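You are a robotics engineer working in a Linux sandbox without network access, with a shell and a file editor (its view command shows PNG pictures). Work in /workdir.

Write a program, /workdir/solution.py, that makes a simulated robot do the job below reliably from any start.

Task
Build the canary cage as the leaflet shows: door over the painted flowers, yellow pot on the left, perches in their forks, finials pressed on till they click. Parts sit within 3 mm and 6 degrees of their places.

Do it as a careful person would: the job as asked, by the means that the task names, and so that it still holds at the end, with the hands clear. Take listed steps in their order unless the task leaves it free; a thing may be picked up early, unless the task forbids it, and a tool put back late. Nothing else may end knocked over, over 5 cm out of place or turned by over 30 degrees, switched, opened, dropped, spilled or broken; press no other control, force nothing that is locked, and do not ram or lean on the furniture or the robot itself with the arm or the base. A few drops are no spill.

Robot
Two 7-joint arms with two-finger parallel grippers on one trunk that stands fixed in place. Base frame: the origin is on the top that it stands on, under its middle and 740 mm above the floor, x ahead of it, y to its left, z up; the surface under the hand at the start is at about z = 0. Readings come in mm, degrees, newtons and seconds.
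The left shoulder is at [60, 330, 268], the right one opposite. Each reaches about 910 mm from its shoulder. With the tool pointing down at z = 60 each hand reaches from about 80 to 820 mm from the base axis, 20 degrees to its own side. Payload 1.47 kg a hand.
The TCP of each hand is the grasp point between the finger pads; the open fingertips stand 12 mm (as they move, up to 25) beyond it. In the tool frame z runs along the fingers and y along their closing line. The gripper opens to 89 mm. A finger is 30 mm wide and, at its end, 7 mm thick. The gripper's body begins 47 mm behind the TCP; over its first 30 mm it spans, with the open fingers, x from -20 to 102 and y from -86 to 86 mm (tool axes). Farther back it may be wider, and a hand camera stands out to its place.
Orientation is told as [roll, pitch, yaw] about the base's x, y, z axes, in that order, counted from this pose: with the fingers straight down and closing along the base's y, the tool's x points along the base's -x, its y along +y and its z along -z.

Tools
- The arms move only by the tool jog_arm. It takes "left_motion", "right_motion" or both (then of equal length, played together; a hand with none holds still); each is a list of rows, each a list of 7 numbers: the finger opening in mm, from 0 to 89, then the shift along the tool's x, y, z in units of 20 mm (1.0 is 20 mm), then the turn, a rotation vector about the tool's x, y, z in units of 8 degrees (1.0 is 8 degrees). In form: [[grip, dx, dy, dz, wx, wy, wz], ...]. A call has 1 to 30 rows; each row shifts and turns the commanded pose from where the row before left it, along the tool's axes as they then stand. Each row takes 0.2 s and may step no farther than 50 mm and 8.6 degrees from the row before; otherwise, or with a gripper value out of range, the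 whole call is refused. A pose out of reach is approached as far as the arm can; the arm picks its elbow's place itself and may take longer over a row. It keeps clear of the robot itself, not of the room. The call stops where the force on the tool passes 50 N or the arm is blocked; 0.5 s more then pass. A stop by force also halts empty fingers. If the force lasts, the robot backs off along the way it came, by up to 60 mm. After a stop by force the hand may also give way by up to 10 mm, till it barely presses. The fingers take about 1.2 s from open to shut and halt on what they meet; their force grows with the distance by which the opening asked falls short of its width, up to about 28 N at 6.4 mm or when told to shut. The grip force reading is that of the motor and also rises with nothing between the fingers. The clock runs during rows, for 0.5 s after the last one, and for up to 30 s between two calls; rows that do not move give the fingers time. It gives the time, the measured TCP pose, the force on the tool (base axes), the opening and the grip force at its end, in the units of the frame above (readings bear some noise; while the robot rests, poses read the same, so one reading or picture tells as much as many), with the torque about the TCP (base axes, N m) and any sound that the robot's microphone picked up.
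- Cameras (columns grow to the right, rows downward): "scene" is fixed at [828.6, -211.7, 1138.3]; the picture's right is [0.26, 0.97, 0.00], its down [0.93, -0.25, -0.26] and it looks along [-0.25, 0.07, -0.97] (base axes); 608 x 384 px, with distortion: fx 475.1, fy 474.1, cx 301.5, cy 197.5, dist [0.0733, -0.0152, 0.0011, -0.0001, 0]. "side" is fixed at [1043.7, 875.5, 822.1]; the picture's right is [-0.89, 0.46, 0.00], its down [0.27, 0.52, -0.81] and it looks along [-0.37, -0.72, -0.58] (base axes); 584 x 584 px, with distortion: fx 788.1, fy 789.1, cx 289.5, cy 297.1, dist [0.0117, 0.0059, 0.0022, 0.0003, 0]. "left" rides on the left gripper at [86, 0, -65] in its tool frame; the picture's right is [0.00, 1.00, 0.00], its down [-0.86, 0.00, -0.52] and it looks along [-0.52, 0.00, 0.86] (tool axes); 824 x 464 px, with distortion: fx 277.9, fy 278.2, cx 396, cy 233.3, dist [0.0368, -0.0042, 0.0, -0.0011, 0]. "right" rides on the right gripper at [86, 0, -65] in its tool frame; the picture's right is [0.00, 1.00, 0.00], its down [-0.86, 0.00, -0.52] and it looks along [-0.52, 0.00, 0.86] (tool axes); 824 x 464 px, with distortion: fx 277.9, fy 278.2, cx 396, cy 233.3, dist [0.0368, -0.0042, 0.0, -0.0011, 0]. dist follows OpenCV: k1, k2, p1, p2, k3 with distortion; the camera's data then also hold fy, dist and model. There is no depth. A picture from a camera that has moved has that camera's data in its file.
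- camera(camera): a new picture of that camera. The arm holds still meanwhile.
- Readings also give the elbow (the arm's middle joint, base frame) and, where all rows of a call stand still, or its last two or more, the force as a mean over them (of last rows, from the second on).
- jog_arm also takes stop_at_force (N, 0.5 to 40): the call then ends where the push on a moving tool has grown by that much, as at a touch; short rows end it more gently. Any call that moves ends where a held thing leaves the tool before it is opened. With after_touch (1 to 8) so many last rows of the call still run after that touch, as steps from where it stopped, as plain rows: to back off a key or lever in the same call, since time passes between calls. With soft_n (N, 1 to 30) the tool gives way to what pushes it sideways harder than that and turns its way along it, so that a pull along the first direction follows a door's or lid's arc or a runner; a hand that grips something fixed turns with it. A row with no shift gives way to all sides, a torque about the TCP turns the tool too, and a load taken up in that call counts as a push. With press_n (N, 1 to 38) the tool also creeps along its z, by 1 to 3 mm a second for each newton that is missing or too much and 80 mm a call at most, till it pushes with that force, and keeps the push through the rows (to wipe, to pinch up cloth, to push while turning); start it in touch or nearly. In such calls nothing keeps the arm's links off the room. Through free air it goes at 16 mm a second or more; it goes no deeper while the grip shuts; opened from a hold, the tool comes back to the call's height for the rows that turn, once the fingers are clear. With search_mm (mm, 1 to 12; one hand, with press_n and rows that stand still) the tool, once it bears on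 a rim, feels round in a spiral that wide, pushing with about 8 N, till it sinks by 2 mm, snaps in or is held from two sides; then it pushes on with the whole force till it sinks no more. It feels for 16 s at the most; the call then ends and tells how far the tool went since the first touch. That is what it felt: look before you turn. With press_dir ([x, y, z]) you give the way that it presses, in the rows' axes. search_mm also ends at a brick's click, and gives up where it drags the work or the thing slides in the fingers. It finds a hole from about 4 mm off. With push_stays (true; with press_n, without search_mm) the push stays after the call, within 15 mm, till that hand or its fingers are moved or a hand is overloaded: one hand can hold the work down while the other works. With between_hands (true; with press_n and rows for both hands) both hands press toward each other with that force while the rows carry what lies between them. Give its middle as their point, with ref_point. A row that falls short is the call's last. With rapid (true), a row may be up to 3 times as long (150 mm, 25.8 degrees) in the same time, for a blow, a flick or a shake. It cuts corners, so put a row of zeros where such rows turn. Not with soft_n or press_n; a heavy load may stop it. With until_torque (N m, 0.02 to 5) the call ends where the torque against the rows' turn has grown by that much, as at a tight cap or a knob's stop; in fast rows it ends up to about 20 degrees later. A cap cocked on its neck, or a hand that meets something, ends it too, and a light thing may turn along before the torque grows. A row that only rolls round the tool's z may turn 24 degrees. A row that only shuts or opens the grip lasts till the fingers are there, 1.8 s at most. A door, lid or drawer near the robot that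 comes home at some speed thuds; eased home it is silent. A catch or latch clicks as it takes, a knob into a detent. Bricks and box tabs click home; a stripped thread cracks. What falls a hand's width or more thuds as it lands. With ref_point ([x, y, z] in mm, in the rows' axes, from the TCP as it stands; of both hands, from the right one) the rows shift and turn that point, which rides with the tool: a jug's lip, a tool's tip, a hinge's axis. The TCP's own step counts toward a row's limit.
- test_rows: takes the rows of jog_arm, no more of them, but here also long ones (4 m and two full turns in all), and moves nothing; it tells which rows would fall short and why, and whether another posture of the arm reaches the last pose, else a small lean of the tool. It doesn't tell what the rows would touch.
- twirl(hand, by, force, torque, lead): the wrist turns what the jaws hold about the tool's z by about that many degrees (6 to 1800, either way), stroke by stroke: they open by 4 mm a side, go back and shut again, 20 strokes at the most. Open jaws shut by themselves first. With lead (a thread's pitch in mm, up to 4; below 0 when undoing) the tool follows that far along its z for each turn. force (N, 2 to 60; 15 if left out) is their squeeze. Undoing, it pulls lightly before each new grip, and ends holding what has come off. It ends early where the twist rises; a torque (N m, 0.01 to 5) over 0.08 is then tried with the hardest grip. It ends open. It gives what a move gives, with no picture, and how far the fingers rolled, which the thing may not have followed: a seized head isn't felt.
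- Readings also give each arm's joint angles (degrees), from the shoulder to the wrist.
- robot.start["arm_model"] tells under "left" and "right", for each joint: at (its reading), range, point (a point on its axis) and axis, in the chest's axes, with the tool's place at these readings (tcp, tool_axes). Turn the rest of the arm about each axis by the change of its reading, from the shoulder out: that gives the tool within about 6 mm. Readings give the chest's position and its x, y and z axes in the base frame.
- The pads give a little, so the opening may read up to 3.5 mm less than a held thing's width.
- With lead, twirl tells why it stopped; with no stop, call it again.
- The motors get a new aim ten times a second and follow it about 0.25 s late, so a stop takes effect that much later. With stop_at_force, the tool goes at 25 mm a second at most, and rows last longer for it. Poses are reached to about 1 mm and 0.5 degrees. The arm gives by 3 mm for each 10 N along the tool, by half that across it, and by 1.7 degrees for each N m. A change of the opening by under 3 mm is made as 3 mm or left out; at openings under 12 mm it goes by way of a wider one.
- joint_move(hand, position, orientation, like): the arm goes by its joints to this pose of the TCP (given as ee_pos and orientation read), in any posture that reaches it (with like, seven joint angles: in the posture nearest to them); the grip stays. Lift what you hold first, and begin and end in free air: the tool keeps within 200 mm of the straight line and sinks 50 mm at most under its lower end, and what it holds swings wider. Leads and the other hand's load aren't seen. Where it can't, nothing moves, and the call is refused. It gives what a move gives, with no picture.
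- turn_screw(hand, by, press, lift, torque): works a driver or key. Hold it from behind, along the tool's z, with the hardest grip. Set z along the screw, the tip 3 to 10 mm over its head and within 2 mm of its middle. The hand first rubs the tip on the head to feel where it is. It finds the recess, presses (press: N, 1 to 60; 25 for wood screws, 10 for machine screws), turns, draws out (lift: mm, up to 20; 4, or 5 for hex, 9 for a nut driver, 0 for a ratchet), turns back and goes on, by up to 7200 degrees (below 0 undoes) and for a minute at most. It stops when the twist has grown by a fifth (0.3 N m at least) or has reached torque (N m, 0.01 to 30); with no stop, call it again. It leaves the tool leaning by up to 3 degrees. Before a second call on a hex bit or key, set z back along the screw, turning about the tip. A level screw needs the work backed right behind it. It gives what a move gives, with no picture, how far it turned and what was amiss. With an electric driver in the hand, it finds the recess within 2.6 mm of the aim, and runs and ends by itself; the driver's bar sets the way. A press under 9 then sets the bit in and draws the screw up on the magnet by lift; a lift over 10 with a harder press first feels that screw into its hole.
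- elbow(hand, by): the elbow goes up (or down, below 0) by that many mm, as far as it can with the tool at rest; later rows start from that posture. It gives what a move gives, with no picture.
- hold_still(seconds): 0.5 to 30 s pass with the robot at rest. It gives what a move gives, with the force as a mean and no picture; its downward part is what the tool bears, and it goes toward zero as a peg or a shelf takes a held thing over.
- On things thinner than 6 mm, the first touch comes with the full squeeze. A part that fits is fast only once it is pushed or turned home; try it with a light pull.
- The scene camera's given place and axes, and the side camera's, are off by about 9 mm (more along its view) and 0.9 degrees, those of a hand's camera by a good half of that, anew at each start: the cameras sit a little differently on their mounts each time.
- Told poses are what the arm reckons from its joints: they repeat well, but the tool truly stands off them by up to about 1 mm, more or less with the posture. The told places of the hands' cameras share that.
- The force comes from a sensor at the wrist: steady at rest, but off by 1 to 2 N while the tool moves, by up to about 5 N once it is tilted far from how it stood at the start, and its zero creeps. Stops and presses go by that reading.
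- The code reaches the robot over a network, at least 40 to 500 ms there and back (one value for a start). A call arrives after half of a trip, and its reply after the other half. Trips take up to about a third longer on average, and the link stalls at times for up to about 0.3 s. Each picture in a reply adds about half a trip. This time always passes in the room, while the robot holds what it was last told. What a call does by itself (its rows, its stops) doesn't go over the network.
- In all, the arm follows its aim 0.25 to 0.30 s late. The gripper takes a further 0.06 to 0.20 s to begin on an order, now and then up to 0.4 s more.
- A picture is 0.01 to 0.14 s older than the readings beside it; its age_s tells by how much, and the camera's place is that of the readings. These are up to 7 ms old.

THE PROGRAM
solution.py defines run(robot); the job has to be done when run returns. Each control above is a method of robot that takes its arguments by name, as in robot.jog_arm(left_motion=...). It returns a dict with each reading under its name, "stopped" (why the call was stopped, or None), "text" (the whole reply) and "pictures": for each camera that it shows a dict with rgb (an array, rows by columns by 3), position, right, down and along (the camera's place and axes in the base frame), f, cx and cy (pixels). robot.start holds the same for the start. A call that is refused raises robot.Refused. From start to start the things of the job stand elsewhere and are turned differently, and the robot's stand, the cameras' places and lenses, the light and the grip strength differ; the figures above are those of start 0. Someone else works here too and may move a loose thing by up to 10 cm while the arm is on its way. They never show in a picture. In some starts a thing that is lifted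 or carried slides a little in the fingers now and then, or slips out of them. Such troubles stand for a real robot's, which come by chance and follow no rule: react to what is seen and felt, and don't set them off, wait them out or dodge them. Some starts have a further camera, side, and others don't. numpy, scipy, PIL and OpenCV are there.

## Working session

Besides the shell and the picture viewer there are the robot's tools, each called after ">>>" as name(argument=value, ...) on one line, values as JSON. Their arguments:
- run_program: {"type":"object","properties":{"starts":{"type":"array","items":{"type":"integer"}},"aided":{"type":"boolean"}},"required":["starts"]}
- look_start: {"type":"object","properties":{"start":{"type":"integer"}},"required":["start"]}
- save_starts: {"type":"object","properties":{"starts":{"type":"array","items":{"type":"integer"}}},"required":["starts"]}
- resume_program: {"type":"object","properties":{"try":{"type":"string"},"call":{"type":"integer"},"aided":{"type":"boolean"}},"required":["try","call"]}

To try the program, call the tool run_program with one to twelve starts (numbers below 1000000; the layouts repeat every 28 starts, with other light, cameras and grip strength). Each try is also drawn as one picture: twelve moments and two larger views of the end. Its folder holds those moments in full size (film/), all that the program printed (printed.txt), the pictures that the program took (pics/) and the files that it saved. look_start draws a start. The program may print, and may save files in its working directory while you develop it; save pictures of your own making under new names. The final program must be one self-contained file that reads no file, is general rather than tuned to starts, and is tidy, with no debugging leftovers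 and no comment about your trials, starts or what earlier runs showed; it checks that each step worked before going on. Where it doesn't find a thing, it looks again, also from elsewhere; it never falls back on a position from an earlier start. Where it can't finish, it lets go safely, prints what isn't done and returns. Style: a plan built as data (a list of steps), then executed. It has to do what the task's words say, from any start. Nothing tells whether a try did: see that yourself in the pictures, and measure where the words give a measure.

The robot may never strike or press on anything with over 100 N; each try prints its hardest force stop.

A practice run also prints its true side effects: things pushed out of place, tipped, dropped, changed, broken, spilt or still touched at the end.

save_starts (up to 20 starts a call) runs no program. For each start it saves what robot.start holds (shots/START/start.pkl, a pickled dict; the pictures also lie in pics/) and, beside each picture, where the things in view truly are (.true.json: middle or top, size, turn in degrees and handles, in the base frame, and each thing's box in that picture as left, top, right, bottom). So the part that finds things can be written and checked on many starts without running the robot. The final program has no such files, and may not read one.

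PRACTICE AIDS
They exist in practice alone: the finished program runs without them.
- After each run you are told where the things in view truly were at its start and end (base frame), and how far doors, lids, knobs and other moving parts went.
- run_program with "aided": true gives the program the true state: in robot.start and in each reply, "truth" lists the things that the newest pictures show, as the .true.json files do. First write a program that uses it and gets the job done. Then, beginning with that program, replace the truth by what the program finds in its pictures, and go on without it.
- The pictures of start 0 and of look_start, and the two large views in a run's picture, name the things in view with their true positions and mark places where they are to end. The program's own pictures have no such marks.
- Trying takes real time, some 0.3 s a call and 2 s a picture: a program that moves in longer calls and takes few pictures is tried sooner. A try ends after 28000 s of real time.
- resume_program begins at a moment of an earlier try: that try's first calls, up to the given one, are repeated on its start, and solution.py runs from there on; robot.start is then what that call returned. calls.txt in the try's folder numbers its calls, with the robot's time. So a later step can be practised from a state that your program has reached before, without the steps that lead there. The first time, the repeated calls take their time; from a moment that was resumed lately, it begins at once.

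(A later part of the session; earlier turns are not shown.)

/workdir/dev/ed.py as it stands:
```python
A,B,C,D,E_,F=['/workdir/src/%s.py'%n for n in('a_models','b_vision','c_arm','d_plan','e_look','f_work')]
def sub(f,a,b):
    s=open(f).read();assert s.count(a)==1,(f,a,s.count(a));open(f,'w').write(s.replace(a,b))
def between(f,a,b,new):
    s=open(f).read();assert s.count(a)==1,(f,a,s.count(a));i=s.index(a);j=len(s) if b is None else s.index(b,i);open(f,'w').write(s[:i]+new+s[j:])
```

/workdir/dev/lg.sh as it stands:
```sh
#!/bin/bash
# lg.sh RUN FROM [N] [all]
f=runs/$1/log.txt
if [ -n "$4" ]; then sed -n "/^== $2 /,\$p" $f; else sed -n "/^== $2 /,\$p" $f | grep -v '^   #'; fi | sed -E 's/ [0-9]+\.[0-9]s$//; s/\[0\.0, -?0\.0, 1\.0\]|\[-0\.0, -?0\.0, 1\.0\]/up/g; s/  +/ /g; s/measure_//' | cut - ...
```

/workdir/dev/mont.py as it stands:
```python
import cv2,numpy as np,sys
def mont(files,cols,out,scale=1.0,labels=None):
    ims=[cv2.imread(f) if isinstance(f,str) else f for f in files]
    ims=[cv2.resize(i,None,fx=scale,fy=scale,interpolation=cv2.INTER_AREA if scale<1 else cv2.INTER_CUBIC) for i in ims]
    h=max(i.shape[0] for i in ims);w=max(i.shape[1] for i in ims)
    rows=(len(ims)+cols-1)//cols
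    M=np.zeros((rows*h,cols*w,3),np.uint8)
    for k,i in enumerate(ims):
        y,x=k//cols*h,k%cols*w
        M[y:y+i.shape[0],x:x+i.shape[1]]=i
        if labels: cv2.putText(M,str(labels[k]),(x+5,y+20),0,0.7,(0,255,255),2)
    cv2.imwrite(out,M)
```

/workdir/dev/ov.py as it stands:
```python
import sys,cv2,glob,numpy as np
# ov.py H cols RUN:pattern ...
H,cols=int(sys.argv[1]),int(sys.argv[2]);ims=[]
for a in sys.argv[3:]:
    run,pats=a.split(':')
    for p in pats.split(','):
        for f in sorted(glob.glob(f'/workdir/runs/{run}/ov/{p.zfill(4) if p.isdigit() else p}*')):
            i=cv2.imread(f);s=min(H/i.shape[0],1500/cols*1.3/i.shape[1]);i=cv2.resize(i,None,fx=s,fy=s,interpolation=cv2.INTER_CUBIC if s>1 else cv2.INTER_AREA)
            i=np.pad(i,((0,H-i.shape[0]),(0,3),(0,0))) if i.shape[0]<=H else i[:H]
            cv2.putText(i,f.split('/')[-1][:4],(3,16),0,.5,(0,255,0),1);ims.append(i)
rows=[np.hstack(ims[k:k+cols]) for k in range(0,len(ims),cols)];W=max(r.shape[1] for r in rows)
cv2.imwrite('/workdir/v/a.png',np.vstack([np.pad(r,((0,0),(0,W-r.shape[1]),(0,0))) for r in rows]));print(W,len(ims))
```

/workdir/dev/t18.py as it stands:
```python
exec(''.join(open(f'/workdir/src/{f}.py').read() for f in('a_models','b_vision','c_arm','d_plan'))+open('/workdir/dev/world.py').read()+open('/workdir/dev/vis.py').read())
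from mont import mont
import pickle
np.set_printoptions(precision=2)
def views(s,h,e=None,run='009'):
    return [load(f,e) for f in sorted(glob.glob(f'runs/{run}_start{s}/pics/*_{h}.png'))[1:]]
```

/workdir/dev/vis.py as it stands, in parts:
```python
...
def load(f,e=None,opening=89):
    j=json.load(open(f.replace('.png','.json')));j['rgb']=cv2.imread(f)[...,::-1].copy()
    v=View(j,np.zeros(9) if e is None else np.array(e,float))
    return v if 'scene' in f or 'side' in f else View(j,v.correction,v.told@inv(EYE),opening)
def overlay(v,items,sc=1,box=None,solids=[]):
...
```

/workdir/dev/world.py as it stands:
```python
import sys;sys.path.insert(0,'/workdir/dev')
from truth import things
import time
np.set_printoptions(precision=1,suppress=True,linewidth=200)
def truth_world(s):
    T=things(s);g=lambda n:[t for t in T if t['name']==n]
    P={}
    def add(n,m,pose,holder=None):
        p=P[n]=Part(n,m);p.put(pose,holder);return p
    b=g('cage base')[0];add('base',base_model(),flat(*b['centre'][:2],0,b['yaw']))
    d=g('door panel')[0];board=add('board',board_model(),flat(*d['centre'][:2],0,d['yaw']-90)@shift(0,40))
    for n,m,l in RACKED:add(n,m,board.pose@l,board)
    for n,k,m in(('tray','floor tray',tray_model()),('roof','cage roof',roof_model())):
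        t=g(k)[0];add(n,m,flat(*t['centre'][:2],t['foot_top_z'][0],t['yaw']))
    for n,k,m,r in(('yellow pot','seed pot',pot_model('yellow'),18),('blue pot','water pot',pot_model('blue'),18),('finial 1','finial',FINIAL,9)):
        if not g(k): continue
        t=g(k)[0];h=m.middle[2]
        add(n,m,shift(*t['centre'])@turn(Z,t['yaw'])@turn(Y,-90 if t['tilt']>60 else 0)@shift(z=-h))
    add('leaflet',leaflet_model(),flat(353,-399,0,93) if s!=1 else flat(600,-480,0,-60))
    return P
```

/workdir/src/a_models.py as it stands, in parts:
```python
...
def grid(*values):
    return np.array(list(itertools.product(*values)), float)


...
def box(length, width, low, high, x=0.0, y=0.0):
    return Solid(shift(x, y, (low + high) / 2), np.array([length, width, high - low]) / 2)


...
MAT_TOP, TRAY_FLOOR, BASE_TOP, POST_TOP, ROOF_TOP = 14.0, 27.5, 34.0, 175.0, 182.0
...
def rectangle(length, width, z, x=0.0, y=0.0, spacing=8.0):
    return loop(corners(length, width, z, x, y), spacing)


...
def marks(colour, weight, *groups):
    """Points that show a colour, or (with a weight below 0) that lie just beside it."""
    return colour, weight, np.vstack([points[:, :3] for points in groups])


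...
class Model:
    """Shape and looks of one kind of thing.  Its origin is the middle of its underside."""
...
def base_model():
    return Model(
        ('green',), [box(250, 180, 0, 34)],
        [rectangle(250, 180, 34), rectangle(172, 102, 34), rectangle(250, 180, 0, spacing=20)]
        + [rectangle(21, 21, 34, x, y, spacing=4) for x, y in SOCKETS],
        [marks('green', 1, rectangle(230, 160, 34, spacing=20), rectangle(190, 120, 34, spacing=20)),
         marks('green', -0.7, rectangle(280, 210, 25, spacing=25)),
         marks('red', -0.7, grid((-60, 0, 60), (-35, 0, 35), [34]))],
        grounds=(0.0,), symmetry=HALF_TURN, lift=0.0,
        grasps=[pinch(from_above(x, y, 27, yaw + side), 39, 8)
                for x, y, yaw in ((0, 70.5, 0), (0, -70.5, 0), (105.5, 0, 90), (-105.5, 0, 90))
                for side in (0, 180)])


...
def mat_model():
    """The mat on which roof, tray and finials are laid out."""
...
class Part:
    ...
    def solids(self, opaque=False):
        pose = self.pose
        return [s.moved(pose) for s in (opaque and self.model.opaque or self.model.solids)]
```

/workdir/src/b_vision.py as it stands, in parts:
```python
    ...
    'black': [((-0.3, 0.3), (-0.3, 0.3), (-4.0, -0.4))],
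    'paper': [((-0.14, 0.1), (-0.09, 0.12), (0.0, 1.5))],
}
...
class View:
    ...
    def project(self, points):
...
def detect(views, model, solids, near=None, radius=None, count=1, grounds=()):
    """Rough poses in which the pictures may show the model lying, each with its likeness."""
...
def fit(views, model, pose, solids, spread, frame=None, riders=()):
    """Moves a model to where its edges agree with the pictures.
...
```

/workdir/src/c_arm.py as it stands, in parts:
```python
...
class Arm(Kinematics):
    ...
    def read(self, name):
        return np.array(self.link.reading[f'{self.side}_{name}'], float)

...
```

View /workdir/v/a.png

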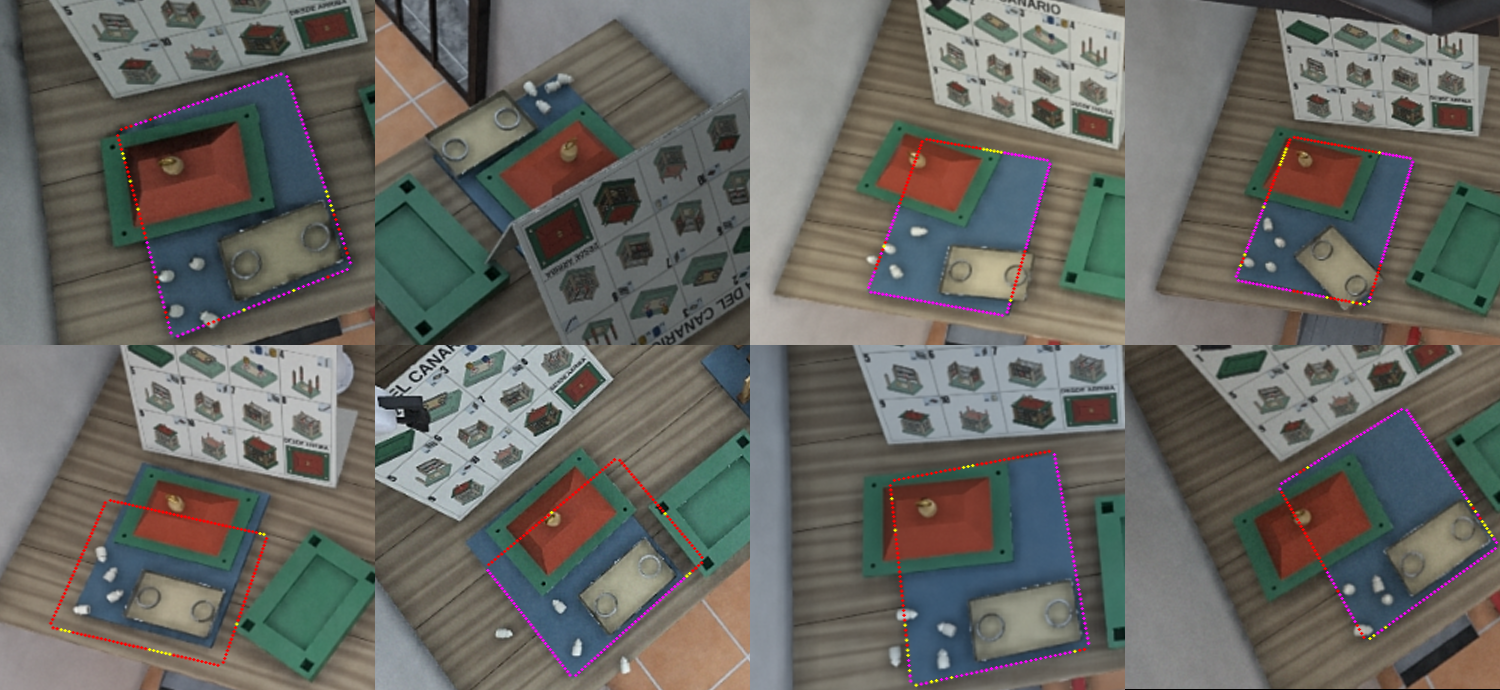

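>>> resume_program(try="020_start12", call=641, aided=true)

```text
start 12: the program ran to its end; ended at 1522 s after 209 calls; force stops 0; side effects: none; picture: runs/021_start12/film.png
truly, at the start (base frame, mm): cage base middle [585.0, -175.0, 17.0], turned -18.0 degrees; floor tray middle [660.0, -427.0, 23.0], turned 91.0 degrees; cage roof middle [481.0, -478.0, 65.0], turned 91.0 degrees; corner post middle [426.0, 256.0, 106.0], turned 94.0 degrees; corner post middle [480.0, 260.0, 106.0], turned 94.0 degrees; corner post middle [535.0, 264.0, 106.0], turned 94.0 degrees; corner post middle [590.0, 267.0, 106.0], turned 94.0 degrees; door panel middle [576.0, 108.0, 84.0], turned 94.0 degrees; back panel middle [533.0, 105.0, 84.0], turned -86.0 degrees; end panel middle [474.0, 136.0, 84.0], turned 94.0 degrees; end panel middle [426.0, 133.0, 84.0], turned 94.0 degrees; perch middle [633.0, 82.0, 28.0], turned 94.0 degrees; perch middle [676.0, 84.0, 28.0], turned 94.0 degrees; seed pot middle [630.0, 197.0, 29.0], turned 94.0 degrees; water pot middle [650.0, 257.0, 29.0], turned -55.0 degrees; finial middle [674.0, -543.0, 23.0], turned 142.0 degrees
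truly, at the end (base frame, mm): cage base middle [585.0, -175.0, 17.0], turned -18.0 degrees; floor tray middle [585.0, -175.0, 33.0], turned 163.0 degrees; cage roof middle [586.0, -175.0, 226.0], turned 162.0 degrees; corner post middle [664.0, -274.0, 102.0], turned 72.0 degrees; corner post middle [707.0, -139.0, 102.0], turned 162.0 degrees; corner post middle [507.0, -76.0, 102.0], turned -108.0 degrees; corner post middle [464.0, -210.0, 102.0], turned -18.0 degrees; door panel middle [565.0, -237.0, 104.0], turned -18.0 degrees; back panel middle [605.0, -114.0, 104.0], turned 162.0 degrees; end panel middle [685.0, -207.0, 104.0], turned 72.0 degrees; end panel middle [485.0, -143.0, 104.0], turned 72.0 degrees; perch middle [543.0, -160.0, 109.0], turned 72.0 degrees; perch middle [628.0, -187.0, 109.0], turned 72.0 degrees; seed pot middle [533.0, -158.0, 43.0], turned -66.0 degrees; water pot middle [637.0, -191.0, 43.0], turned 32.0 degrees; finial middle [463.0, -211.0, 198.0], turned -145.0 degrees
Stopped at finial fitted : the finial 2 is not seen in the hand
```

```bash
cd /workdir && python - <<'E'
exec(open('dev/ed.py').read())
sub(B,"    'paper':","    'table': [((-0.01, 0.2), (-0.34, -0.06), (-0.8, 0.5))],\n    'paper':")
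sub(A,"""    return Model(
        ('mat',), [box(340, 280, 0, MAT_TOP)], [rectangle(340, 280, MAT_TOP)],
        [marks('mat', 1.5, grid(np.linspace(-160, 160, 12), np.linspace(-130, 130, 10), [12])),
         marks('mat', -1, rectangle(366, 306, 7, spacing=20))],
""","""    top = grid(np.linspace(-160, 160, 12), np.linspace(-130, 130, 10), [12])
    return Model(
        ('mat',), [box(340, 280, 0, MAT_TOP)], [rectangle(340, 280, MAT_TOP)],
        [marks('mat', 2.5, top), marks('table', -0.6, top, rectangle(325, 265, 12, spacing=12)),
         marks('mat', -1, rectangle(366, 306, 7, spacing=20))],
""")
E
cat > dev/t32.py <<'E'
exec(open('/workdir/dev/t18.py').read())
ims=[]
for s in (0,1,2,3,7,9,12,21,25,26,28,33):
    v=load(sorted(glob.glob(f'runs/009_start{s}/pics/*_scene.png'))[-1]);W=truth_world(s%28)
    r=detect([v],W['roof'].model,[])[0][1];r=fit([v],W['roof'].model,r,[],(4,4,.5,.2,.2,2)).pose;W['roof'].pose=r
    m=mat_model();d=detect([v],m,[],r[:3,3],200)[0]
    f=fit([v],m,d[1],W['roof'].solids(True),(6,6,.5,.2,.2,3));print(s,round(d[0],2),round(f.support,2),end='; ')
    u=v.project(r[None,:3,3])[0];u=np.clip(u,(125,115),(480,270))
    ims.append(overlay(v,[(m,f.pose)],1,(u[0]-125,u[1]-115,u[0]+125,u[1]+115)))
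mont(ims,6,'v/a.png')
E
python dev/t32.py; echo; W=160 dev/lg.sh 021_start12 19 200 all | grep -vE '^ [<>] (take|put|locate)| joi ' | sed -n '14,70p'
```

```text
0 1.2 0.62; 1 0.35 0.13; 2 1.01 0.71; 3 1.28 0.62; 7 1.1 0.54; 9 0.9 0.4; 12 1.0 0.63; 21 1.05 0.54; 25 0.87 0.34; 26 1.33 0.47; 28 1.25 0.66; 33 1.38 0.7; 
 fit look_again<take finial pics[660] sup 0.63 n68 d[-0.2 0.1 0.4 0.1 0.1 0.7] -> (686.8 -549.1 22.5|-37.1|[-0.79, 0.61, 0.02]) 0.1s T[ 0.3 -0.4 -0.8] t90
 #661 t1165 jog r3 [ 671.3 -536.7 42.7] w16.6 F[-0.6 -0.3 0.8] j3=1 
 #662 t1167 jog r6 [ 671.3 -536.8 81.9] w16.6 F[-0.1 -0.3 0.5] j3=0 
 #663 t1169 jog r6 [ 671.5 -536.8 241.5] w16.6 F[-0.6 -0.3 0.3] j3=-4 
 #667 t1176 jog r1 [ 449.9 -221.8 227.7] w16.6 F[-1.2 0.5 1.2] j3=0 
 fit load1<aim finial pics[669] sup 0.68 n43 d[-1.6 -0.2 2. 0.5 0.7 -0.1] -> (466.0 -207.9 206.6|-137.8|[0.0, 0.01, 1.0]) 0.1s T[-2.1 -1.3 0.4] t1
 fit load0<aim finial pics[669] sup 0.64 n44 d[-1.6 -0.2 3. 0.4 -1.8 -0. ] -> (467.0 -206.9 206.6|-137.8|[-0.03, -0.02, 1.0]) 0.1s T[-2.6 -1.8 0.4] t1
 fit cage<aim base pics[669] sup 0.59 n450 d[-0.3 -1.1 1.1 0. 0. -0.1] -> (584.9 -174.9 1.1|-17.7|up) 0.5s T[ 0.1 -0.1 -1.1] t0
 #670 t1180 jog r1 [ 447.3 -223.7 229.9] w16.6 F[-1.3 0.6 1.2] j3=-1 
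 fit load0<aim finial pics[672] sup 0.64 n44 d[-1.6 -0.2 1.9 0.5 0.6 -0.1] -> (463.3 -209.4 209.0|-137.9|up) 0.1s T[-1.3 -0.6 0. ] t1
 fit load1<aim finial pics[672] sup 0.58 n47 d[-0.4 -0.2 4.8 0.2 -8.6 0.1] -> (465.7 -207.1 209.2|-137.9|[-0.11, -0.11, 0.99]) 0.1s T[-2.1 -1.4 -0. ] t1
 fit cage<aim base pics[672] sup 0.57 n452 d[ 0.1 0.3 1.2 0.1 0. -0. ] -> (585.1 -174.6 1.2|-17.8|up) 0.5s T[-0.1 -0.4 -1.2] t0
 #673 t1184 jog r1 [ 447. -223.9 229.8] w16.6 F[-1.2 0.5 1.1] j3=-1 
 > lower
 #674 t1184 jog r1 [ 447.5 -224.1 221. ] w16.6 F[-1.3 0.6 1.1] j3=-1 
 #675 t1187 jog r9 [ 446.9 -223.3 208.2] w16.6 F[-0.9 0.6 1.4] j3=-1 {'stop_at_force': 6.0} 
 fit load1<lower finial pics[677] sup 0.60 n38 d[ 1.8 -0.3 -1.4 -0.1 -0.6 0.3] -> (459.9 -211.5 188.9|-137.9|[-0.01, -0.03, 1.0]) 0.1s T[ 2.2 1.9 -0.9] t1
 fit load0<lower finial pics[677] sup 0.69 n44 d[ 5.5 -0.3 1.7 0. -14.9 0.2] -> (461.9 -209.8 189.7|-138.1|[-0.19, -0.19, 0.96]) 0.1s T[ 2.8 2.5 -1.2] t1
 < lower False
 #678 t1191 jog r3 [ 447. -224.3 227.9] w16.6 F[-1.4 0.4 0.8] j3=-0 
 #679 t1192 jog r4 [ 452.7 -218.6 232.4] w16.6 F[-0.7 0.4 0.9] j3=9 
 fit load1<aim finial pics[681] sup 0.67 n45 d[-0. 0.1 0.2 -0.1 0.1 -0. ] -> (463.6 -209.0 208.9|-137.7|up) 0.1s T[ 2.4 2. -1.9] t16
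 fit load0<aim finial pics[681] sup 0.67 n47 d[-0. 0.1 0.2 0. -0.1 -0.1] -> (463.7 -208.9 208.9|-137.7|up) 0.1s T[ 2.4 2. -1.9] t16
 fit cage<aim base pics[681] sup 0.60 n398 d[ 0.3 0.1 0.8 0. -0.2 -0.1] -> (585.4 -174.5 0.8|-17.9|up) 0.5s T[-0.4 -0.5 -0.8] t0
 #682 t1196 jog r1 [ 452.7 -218.6 232.3] w16.6 F[-0.6 0.4 0.9] j3=9 
 > lower
 #683 t1197 jog r1 [ 451.7 -217.6 222.8] w16.6 F[-0.7 0.4 0.7] j3=9 
 #684 t1200 jog r9 [ 452.9 -217.9 212.6] w16.6 F[-0.7 0.1 5.5] j3=9 {'stop_at_force': 6.0} 
 fit load0<lower finial pics[686] sup 0.67 n45 d[ 0. -0.1 0.5 -0.2 -0.1 0.1] -> (464.1 -208.2 189.0|-137.7|[-0.01, -0.01, 1.0]) 0.1s T[ 1.9 2.3 -2. ] t16
 fit load1<lower finial pics[686] sup 0.65 n44 d[ 0.4 -0.1 0.5 -0.1 -1. 0.1] -> (464.1 -208.3 189.1|-137.7|[-0.02, -0.02, 1.0]) 0.1s T[ 2.1 2.5 -2.1] t16
 < lower True
 > press
 #687 t1205 jog r12 [ 456.8 -217.8 208.3] w16.3 F[-11.4 -0.6 37.9] j3=9 {'press_n': 38.0} 
 < press False
 #688 t1208 jog r3 [ 456.7 -217.7 210.1] w28.2 F[-0.7 0.5 0.9] j3=9 
 #689 t1209 jog r5 [ 440.9 -228. 237.1] w28.2 F[-0.7 0.5 0.8] j3=8 
 > sits_right
 fit cage<sits_right base pics[691] sup 0.61 n338 d[-0. -0. 0.5 0.3 -0.2 0.1] -> (585.4 -174.5 0.5|-17.8|up) 0.5s T[-0.4 -0.5 -0.5] t0
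 fit sits_right<g finial pics[691] sup 0.49 n68 d[ 1.1 0.5 2.4 0.4 -0.4 -0. ] -> (464.6 -209.2 184.2|-137.6|[-0.01, -0.01, 1.0]) 0.1s T[-0.5 -0.6 -0.2] t0
 < sits_right False
 > verify
 #692 t1215 jog r2 [ 441.1 -228.2 277.1] w28.2 F[-1. 0.5 0.7] j3=8 
 > sits_right
 fit cage<sits_right base pics[695, 698] sup 0.66 n490 d[-0.5 -0.1 0.4 0.2 -0.3 0. ] -> (585.0 -174.5 0.4|-17.8|[-0.01, -0.0, 1.0]) 0.9s T[ 0.1 -0.4 -0.4] t0
 fit sits_right<g finial pics[695, 698] sup 0.62 n90 d[0.9 0.3 2.7 1.1 0.3 0. ] -> (463.6 -209.3 184.3|-137.6|[-0.0, -0.02, 1.0]) 0.1s T[ 0.4 -0.4 -0.3] t0
 < sits_right False
 < verify False
 fit inspect<locate mat pics[701, 704] sup 0.02 n83 d[-0.3 1.1 -0. -0. 0. 0.1] -> (611.9 -472.8 -0.1|-89.3|up) 0.1s 
 recognise finial pics[701, 704] r15 0.87/0.62/96(463.5 -209.7 184.7|-17.6|[0.01, -0.01, 1.0]) 0.86/0.71/82(463.7 -209.3 185.0|-17.7|[-0.02, -0.06, 1.0]) 0.85/0
 > verify
 > sits_right
 fit cage<sits_right base pics[707, 710] sup 0.65 n489 d[-0.1 -0.3 0.4 0.2 -0.3 0. ] -> (585.0 -174.7 0.4|-17.7|up) 0.9s T[ 0.1 -0.3 -0.4] t0
 fit sits_right<g finial pics[707, 710] sup 0.62 n92 d[ 0.9 0.4 2.7 -0.4 0. -0. ] -> (463.7 -209.6 184.4|-17.6|up) 0.1s T[ 0.4 -0.4 -0.4] t0
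 < sits_right False
 < verify False
 LEG finial 4 right final c3.2 at[ 0. 0. 28.] z[0.0, 0.0, -1.0] (463.5 -209.7 184.7|27.4|[0.01, -0.01, 1.0])>(462.8 -209.9 181.7|12.3|up)
 fit look_again<take finial pics[714] sup 0.70 n40 d[-0.9 0.3 -0.5 -0.2 0.2 0.7] -> (462.5 -209.5 184.2|-16.9|[0.01, -0.01, 1.0]) 0.1s T[ 1.3 -0.4 -0.2] t0
```

View /workdir/v/a.png

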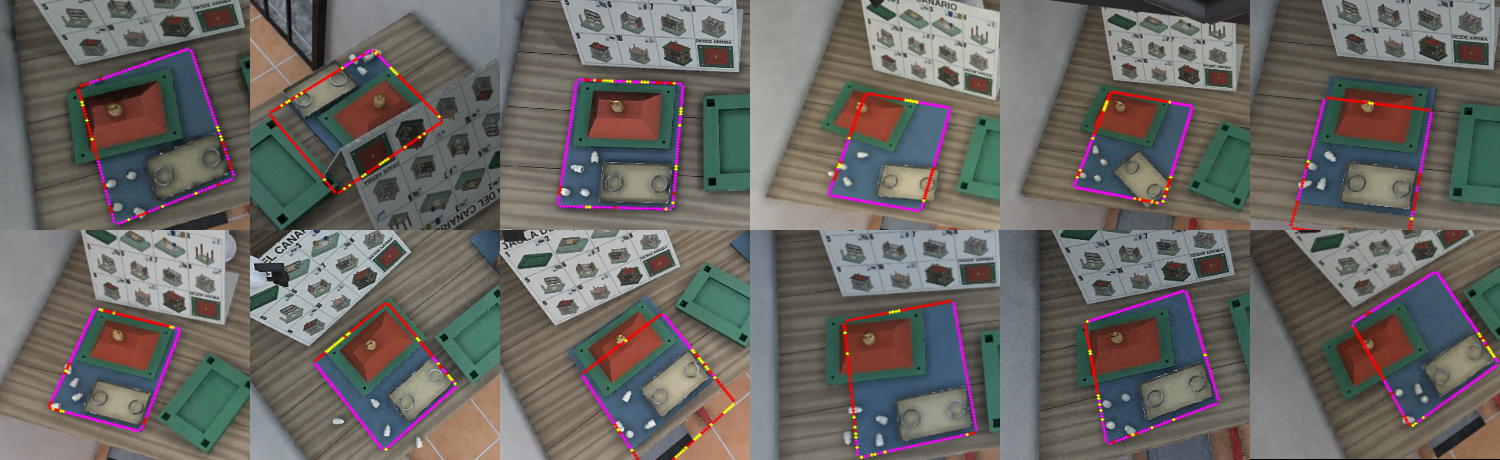

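```bash
cd /workdir && W=160 dev/lg.sh 021_start12 19 300 all | grep -vE '^ [<>] (take|put|locate)| joi |cage<' | sed -n '62,125p'
```

```text
 < verify False
 LEG finial 4 right final c3.2 at[ 0. 0. 28.] z[0.0, 0.0, -1.0] (463.5 -209.7 184.7|27.4|[0.01, -0.01, 1.0])>(462.8 -209.9 181.7|12.3|up)
 fit look_again<take finial pics[714] sup 0.70 n40 d[-0.9 0.3 -0.5 -0.2 0.2 0.7] -> (462.5 -209.5 184.2|-16.9|[0.01, -0.01, 1.0]) 0.1s T[ 1.3 -0.4 -0.2] t0
 #715 t1253 jog r1 [ 463.9 -209.9 267.8] w28.2 F[-0.1 0.5 1.2] j3=-2 
 #716 t1256 jog r10 [ 463.4 -210.6 221.3] w28.2 F[-0.4 0.5 1. ] j3=-1 {'stop_at_force': 6.0} 
 #717 t1258 jog r5 [ 463.3 -210.6 211.6] w28.2 F[-0.3 0.3 1.3] j3=-1 {'stop_at_force': 6.0} 
 fit look_again<take finial pics[719] sup 0.69 n60 d[-0.2 -0.3 -0.1 -0.3 -0.1 0.6] -> (462.3 -209.9 184.1|-17.0|[0.01, -0.0, 1.0]) 0.1s T[ 1.5 -0.1 -0.1] t0
 #720 t1262 jog r3 [ 463.3 -210.6 211.8] w17.3 F[-0.4 0.2 0.9] j3=-1 
 #721 t1264 jog r6 [ 462.5 -210.6 253.1] w16.3 F[-0.4 0.1 0.7] j3=-1 
 #722 t1265 jog r1 [ 461.5 -211. 275.4] w16.3 F[-0.5 0.4 0.9] j3=-1 
 #724 t1268 jog r2 [ 462.6 -210.9 235.5] w16.3 F[-0.4 0.3 0.9] j3=0 
 #725 t1269 jog r1 [ 462.5 -210.9 235.6] w16.3 F[-0.1 0.2 0.9] j3=0 
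 fit load1<aim finial pics[727] sup 0.43 n31 d[ 0.1 -0.1 -0.2 0.1 -1.2 0. ] -> (461.9 -210.8 208.3|12.5|[0.02, -0.0, 1.0]) 0.1s T[ 0.9 0.8 -0.2] t1
 fit load0<aim finial pics[727] sup 0.43 n45 d[-12.4 -0.2 11.9 0.2 10.1 -0. ] -> (455.0 -212.2 196.4|12.5|[-0.17, -0.05, 0.98]) 0.1s T[10.5 2.8 11.8] t1
 #728 t1273 jog r1 [ 462.3 -210.9 236.4] w16.3 F[-0.1 0.2 0.9] j3=0 
 > lower
 #729 t1274 jog r1 [ 462.9 -210.7 227. ] w16.3 F[-0.3 0.3 1.2] j3=0 
 #730 t1276 jog r9 [ 463.1 -210.4 214.4] w16.3 F[-0.3 0.5 1.3] j3=0 {'stop_at_force': 6.0} 
 fit load0<lower finial pics[732] sup 0.49 n32 d[-0. -0.5 -0.1 -0.5 0.7 0. ] -> (463.5 -209.9 187.1|12.5|[-0.03, -0.0, 1.0]) 0.1s T[ 0.9 -0. -0.1] t2
 fit load1<lower finial pics[732] sup 0.51 n34 d[-10.8 -0.2 10.7 -0.5 13.6 0.1] -> (459.2 -211.1 176.9|12.4|[-0.25, -0.05, 0.97]) 0.1s T[ 8.3 1.8 10.6] t2
 < lower True
 > press
 #733 t1282 jog r12 [ 467.2 -209. 207.6] w16.3 F[-8.3 -0.6 36.5] j3=0 {'press_n': 38.0} 
 < press False
 #734 t1284 jog r3 [ 466.9 -209.1 208.1] w28.2 F[-0.2 0.3 1. ] j3=1 
 #735 t1286 jog r5 [ 461.5 -211.2 240.1] w28.2 F[-0.4 0.5 0.8] j3=1 
 > sits_right
 fit sits_right<g finial pics[737] sup 0.66 n46 d[ 0.1 0.5 1. -0.5 1.4 0. ] -> (462.6 -209.4 183.8|12.5|[0.03, 0.01, 1.0]) 0.1s T[1.1 0.3 0.2] t0
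 < sits_right True
== 20 finial fitted call 737 real 307
 LEG finial 1 right rest c11.8 at[-21. 0. 6.] z[1.0, -0.0, -0.0] (593.9 -612.5 22.7|33.7|[0.83, 0.55, 0.0])>(448.7 22.5 22.8|174.8|[-0.75, 0.66, 0.0])
 LEG finial 2 right rest c12.0 at[21. -0. 6.] z[-1.0, 0.0, -0.0] (649.7 -573.2 22.8|-13.5|[-0.97, 0.23, 0.0])>(448.7 22.5 22.8|-5.2|[-1.0, -0.06, 0.0])
 LEG finial 3 right rest c12.7 at[-21. 0. 6.] z[1.0, -0.0, -0.0] (715.6 -581.3 23.3|17.5|[0.3, -0.96, -0.0])>(448.7 22.5 22.8|174.8|[-0.75, 0.66, 0.0])
 #738 t1306 jog r2 [ 462.1 -211.1 280.6] w28.2 F[-0.5 0.4 0.9] j3=1 
 #741 t1313 jog r6 [ 589.7 -589.4 120.3] w27.5 F[-0.4 -0.1 1.1] j3=-1 
 fit inspect<locate mat pics[743, 747] sup 0.02 n152 d[ 0.5 -0.2 -0. 0. -0. 0.1] -> (612.4 -473.0 -0.2|-89.2|up) 0.1s 
 recognise finial pics[743, 747] r15 1.12/0.82/128(591.9 -610.0 22.5|-146.0|[0.83, 0.56, 0.0]) 1.11/0.81/127(591.9 -610.0 22.3|-146.1|[0.83, 0.56, 0.02]) 1.04/0
 LEG finial 1 right rest c11.8 at[-21. 0. 6.] z[1.0, -0.0, -0.0] (591.9 -610.0 22.5|34.0|[0.83, 0.56, 0.0])>(448.7 22.5 22.8|174.8|[-0.75, 0.66, 0.0])
 fit look_again<take finial pics[750] sup 0.82 n62 d[-0.3 -0.4 -0.5 0.1 -0.1 -0. ] -> (591.6 -610.4 21.9|-146.0|[0.83, 0.56, 0.01]) 0.1s 
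 #751 t1332 jog r1 [ 595.7 -607.2 98.2] w27.5 F[-0.1 0. 1.3] j3=-0 
 #752 t1335 jog r10 [ 596.2 -607.1 52. ] w27.5 F[-0.4 0.1 1. ] j3=-0 {'stop_at_force': 6.0} 
 #753 t1337 jog r5 [ 596.1 -607.4 43.6] w27.5 F[-0.5 0.1 1. ] j3=-0 {'stop_at_force': 6.0} 
 fit look_again<take finial pics[755] sup 0.73 n60 d[-0.2 0.1 -0.2 0.1 -0.1 -0.2] -> (591.4 -610.3 21.7|-146.2|[0.83, 0.56, 0.01]) 0.1s 
 #756 t1341 jog r3 [ 596.3 -607.4 43.9] w16.6 F[-0.6 -0.1 1.2] j3=-0 
 #757 t1343 jog r6 [ 596.2 -607.6 83.6] w16.6 F[-0.3 0. 0.8] j3=0 
 #758 t1345 jog r3 [ 596.4 -607.3 155.6] w16.6 F[-0.6 0.1 1. ] j3=0 
 #763 t1354 jog r3 [443.7 26.5 75.6] w16.6 F[-0.6 0.2 1.2] j3=3 
 #764 t1356 jog r1 [443.7 26.5 74.7] w16.6 F[-0.6 0.2 0.8] j3=3 
 fit load1<aim finial pics[766] sup 0.69 n42 d[-0. -1.1 0.1 0.9 0.5 0.7] -> (446.8 21.6 52.7|-164.3|[-0.74, 0.67, 0.01]) 0.1s 
 fit load0<aim finial pics[766] sup 0.51 n40 d[-2.5 -0.2 4.4 0.1 -6.8 0.2] -> (451.6 19.1 49.2|-43.8|[-0.74, 0.66, -0.12]) 0.1s 
 #767 t1359 jog r1 [445.6 27.7 74.4] w16.6 F[-0.8 -0.2 1.1] j3=3 
 > lower
 #768 t1360 jog r1 [445.1 27. 49.7] w16.6 F[-0.4 0.4 1.1] j3=3 
 #769 t1362 jog r3 [445.2 27.1 46.4] w16.6 F[-0.5 0.3 1.1] j3=3 {'stop_at_force': 6.0} 
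 fit load1<lower finial pics[771] sup 0.63 n46 d[-0.1 -0.8 0.3 0.6 1.2 0.5] -> (448.7 22.6 24.3|-174.2|[-0.75, 0.66, 0.01]) 0.1s 
 fit load0<lower finial pics[771] sup 0.61 n31 d[ 1. -0.5 -3.1 0.4 9.4 0.8] -> (445.7 25.7 27.1|142.8|[-0.74, 0.65, 0.15]) 0.1s 
 < lower True
 #772 t1365 jog r3 [445.2 27.1 46.5] w28.2 F[-0.6 0.3 1.1] j3=3 
 #773 t1367 jog r5 [445. 27.5 101.2] w28.2 F[-0.6 0.1 0.9] j3=4 
 #774 t1370 jog r2 [444.7 27.5 140.9] w28.2 F[-0.9 -0.1 0.7] j3=4 
 fit inspect<locate mat pics[781, 787] sup 0.00 n0 d[ 0. 0. 0. -0. -0. -0.] -> (612.4 -473.0 -0.2|-89.2|up) 0.0s 
 recognise finial pics[781, 787] r15 0.84/0.59/135(449.2 24.3 23.4|-47.0|[-0.75, 0.66, -0.04]) 0.81/0.56/136(449.3 24.3 23.1|138.7|[-0.75, 0.66, -0.01]) 0.76/0.
 LEG finial 1 right final c8.0 at[-20.5 0. 23.8] z[0.71, -0.0, -0.71] (449.2 24.3 23.4|-47.0|[-0.75, 0.66, -0.04])>(662.8 -273.7 182.5|87.3|up)
 fit look_again<take finial pics[795] sup 0.57 n40 d[-0.5 -1. -1. 0.2 0.2 -0. ] -> (448.8 23.3 22.4|-47.8|[-0.75, 0.66, -0.03]) 0.1s 
```

```bash
cd /workdir && python dev/ov.py 330 5 021_start12:0669_measure_load1,0677_measure_load1,0677_measure_load0,0681_measure_load1,0686_measure_load0,0691_sits,0698_sits,0710_sits,0669_measure_cage
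```

```text
1228 9
```

View /workdir/v/a.png

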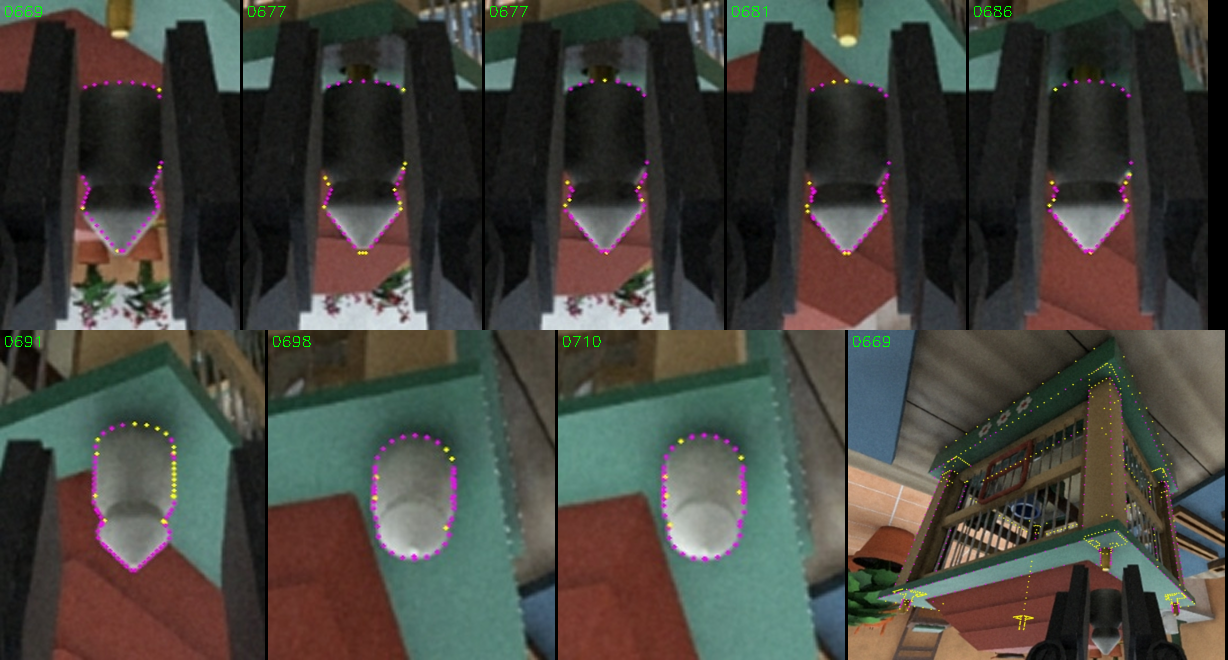

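```bash
cd /workdir && W=160 dev/lg.sh 021_start12 20 300 all | grep -vE '^ [<>] (take|put|locate)| joi |cage<' | sed -n '37,90p' | grep -vE 'jog r[0-9]+ .*F\[-?[01]\.[0-9]? +-?[01]\.[0-9]? +-?[01]\.[0-9]?\]'; grep -h -o '"name": "finial"[^}]*' shots/24/pics/000_scene.true.json
```

```text
 fit look_again<take finial pics[800] sup 0.51 n37 d[-1.5 0.8 0.5 -0. -0. 1.2] -> (447.5 24.3 23.0|-46.4|[-0.76, 0.65, -0.03]) 0.1s 
 #807 t1433 jog r1 [ 661.4 -293.3 230.3] w16.6 F[-1.8 1.6 2.2] j3=-1 
 fit load0<aim finial pics[809] sup 0.73 n32 d[-1.2 -0.7 1.1 0.2 -0.4 -0.5] -> (661.5 -273.6 207.4|87.6|[-0.0, 0.01, 1.0]) 0.1s 
 fit load1<aim finial pics[809] sup 0.72 n32 d[-1.4 -0.7 1.5 0.2 -0.5 -0.6] -> (661.5 -273.6 206.9|87.6|[-0.0, 0.01, 1.0]) 0.1s 
 #810 t1437 jog r1 [ 661.8 -293.4 232.7] w16.6 F[-1.5 1.5 2. ] j3=-1 
 > lower
 #811 t1438 jog r1 [ 661.6 -293.7 223.1] w16.6 F[-2. 1.2 2.5] j3=-1 
 #812 t1441 jog r9 [ 661.7 -293.8 210.7] w16.6 F[-1.6 1.4 2.5] j3=-1 {'stop_at_force': 6.0} 
 fit load1<lower finial pics[814] sup 0.62 n34 d[-1.7 -0.7 1.5 0.4 -0. -0.3] -> (661.8 -273.9 187.3|87.6|[0.01, -0.01, 1.0]) 0.1s 
 fit load0<lower finial pics[814] sup 0.74 n25 d[-6.2 -0.6 8. 0.4 -1.4 -0.1] -> (661.9 -273.0 179.1|87.5|[0.01, 0.02, 1.0]) 0.1s 
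 < lower True
 > press
 #815 t1446 jog r12 [ 665.4 -294.5 209.7] w16.6 F[-7.7 0.5 37.9] j3=-0 {'press_n': 38.0} 
 < press False
 #817 t1451 jog r5 [ 660.2 -333.3 223. ] w28.2 F[-1.7 1.6 2.1] j3=-1 
 > sits_right
 fit sits_right<g finial pics[819] sup 0.73 n38 d[-1.1 -0.6 0.8 1.9 -0.3 -0. ] -> (663.2 -274.2 183.4|87.4|[-0.01, -0.03, 1.0]) 0.1s 
 < sits_right True
== 21 finial fitted call 819 real 551
 LEG finial 2 right rest c17.1 at[21. -0. 6.] z[-1.0, 0.0, -0.0] (649.7 -573.2 22.8|-13.5|[-0.97, 0.23, 0.0])>(448.7 22.5 22.8|-5.2|[-1.0, -0.06, 0.0])
 LEG finial 3 right rest c18.0 at[-21. 0. 6.] z[1.0, -0.0, -0.0] (715.6 -581.3 23.3|17.5|[0.3, -0.96, -0.0])>(448.7 22.5 22.8|174.8|[-0.75, 0.66, 0.0])
 fit inspect<locate mat pics[822, 825] sup 0.01 n137 d[ 1. 0.2 -0. 0. -0. 0.2] -> (613.4 -472.8 -0.2|-89.0|up) 0.1s 
 recognise finial pics[822, 825] r15 1.07/0.73/119(650.1 -570.5 22.6|-13.7|[-0.97, 0.24, 0.02]) 1.07/0.72/120(650.2 -570.4 22.9|-13.4|[-0.97, 0.23, 0.0]) 1.00/0
 LEG finial 2 right rest c17.1 at[21. -0. 6.] z[-1.0, 0.0, -0.0] (650.1 -570.5 22.6|-13.7|[-0.97, 0.24, 0.02])>(448.7 22.5 22.8|-5.2|[-1.0, -0.06, 0.0])
 fit look_again<take finial pics[828] sup 0.66 n73 d[-0.1 0.3 -0.4 -0. -0.1 0.9] -> (650.0 -569.9 22.2|-12.7|[-0.98, 0.22, 0.02]) 0.1s 
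 fit look_again<take finial pics[833] sup 0.59 n59 d[-0.7 -0.1 -0.2 -0. -0.1 -0.1] -> (649.3 -570.0 22.0|-14.0|[-0.97, 0.22, 0.02]) 0.1s 
 !! Slipped it slipped out of the right hand
 > recover
 fit load0<aim finial pics[850] sup 0.05 n19 d[-2.2 -0. -2. 0. -0.9 0. ] -> (646.8 -569.5 69.8|-7.2|[-0.97, 0.22, 0.03]) 0.1s 
 fit load1<aim finial pics[850] sup 0.23 n19 d[ 0.9 -0.6 -29.7 0.4 3.3 -0.2] -> (652.1 -569.8 98.0|173.2|[-0.98, 0.22, -0.04]) 0.1s 
 !! Trouble the finial 2 is not seen in the hand
"name": "finial", "centre": [705.0, -540.0, 29.0], "size": [18.0, 18.0, 29.0], "yaw": 90.0, "tilt": 0, "foot_top_z": [14.0, 43.0], "box": [113, 280, 124, 289]
```

```bash
cd /workdir && grep -B9 -A6 '!! Slipped' runs/021_start12/log.txt | cut -c1-200
```

```text
   #834 t1494 jog r3 [ 644.3 -569.2   44.2] w16.6 F[-0.5  0.5  1.7] j3=-0   
   #835 t1496 jog r5 [ 644.1 -568.6   84.3] w16.6 F[-0.5  0.3  1.1] j3=-0   
 > put
   #836 t1498 jog r3 [ 644.3 -568.8  154.9] w16.6 F[-0.7  0.4  1.4] j3=-0   
   #837 t1500 joi r [ 596.8 -386.9  343.1] w16.6 F[-0.5  0.3  1.3] j3=4   
   #838 t1502 joi r [ 442.3 -261.4  482.2] w16.6 F[-0.4  0.3  1.2] j3=0   
   #839 t1505 joi r [ 498.3 -112.3  327.5] w16.6 F[-0.2  0.2  1.5] j3=10   
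   #840 t1507 joi r [443.   21.9 155.5] w16.6 F[-0.4  0.1  1.4] j3=1   
   #841 t1508 jog r3 [444.2  22.   75.4] w9.6 F[-0.6  0.1  1.6] j3=1  stopped in row 3 (right hand): the held thing left the tool; the commanded pose is now the measured one 
 !! Slipped it slipped out of the right hand
 > recover
   #842 t1510 jog r1 [443.8  21.9  85.4] w9.6 F[-0.3  0.1  1.3] j3=1   
 > put
   #843 t1511 jog r3 [443.3  21.8 164.9] w9.6 F[-0.5  0.3  1.4] j3=2   
   #844 t1513 joi r [ 497.2 -113.2  330.9] w9.6 F[-0.3  0.2  1.2] j3=-5   
   #845 t1515 joi r [ 441.4 -260.7  482.6] w9.6 F[-0.7  0.3  1.4] j3=-1   
```

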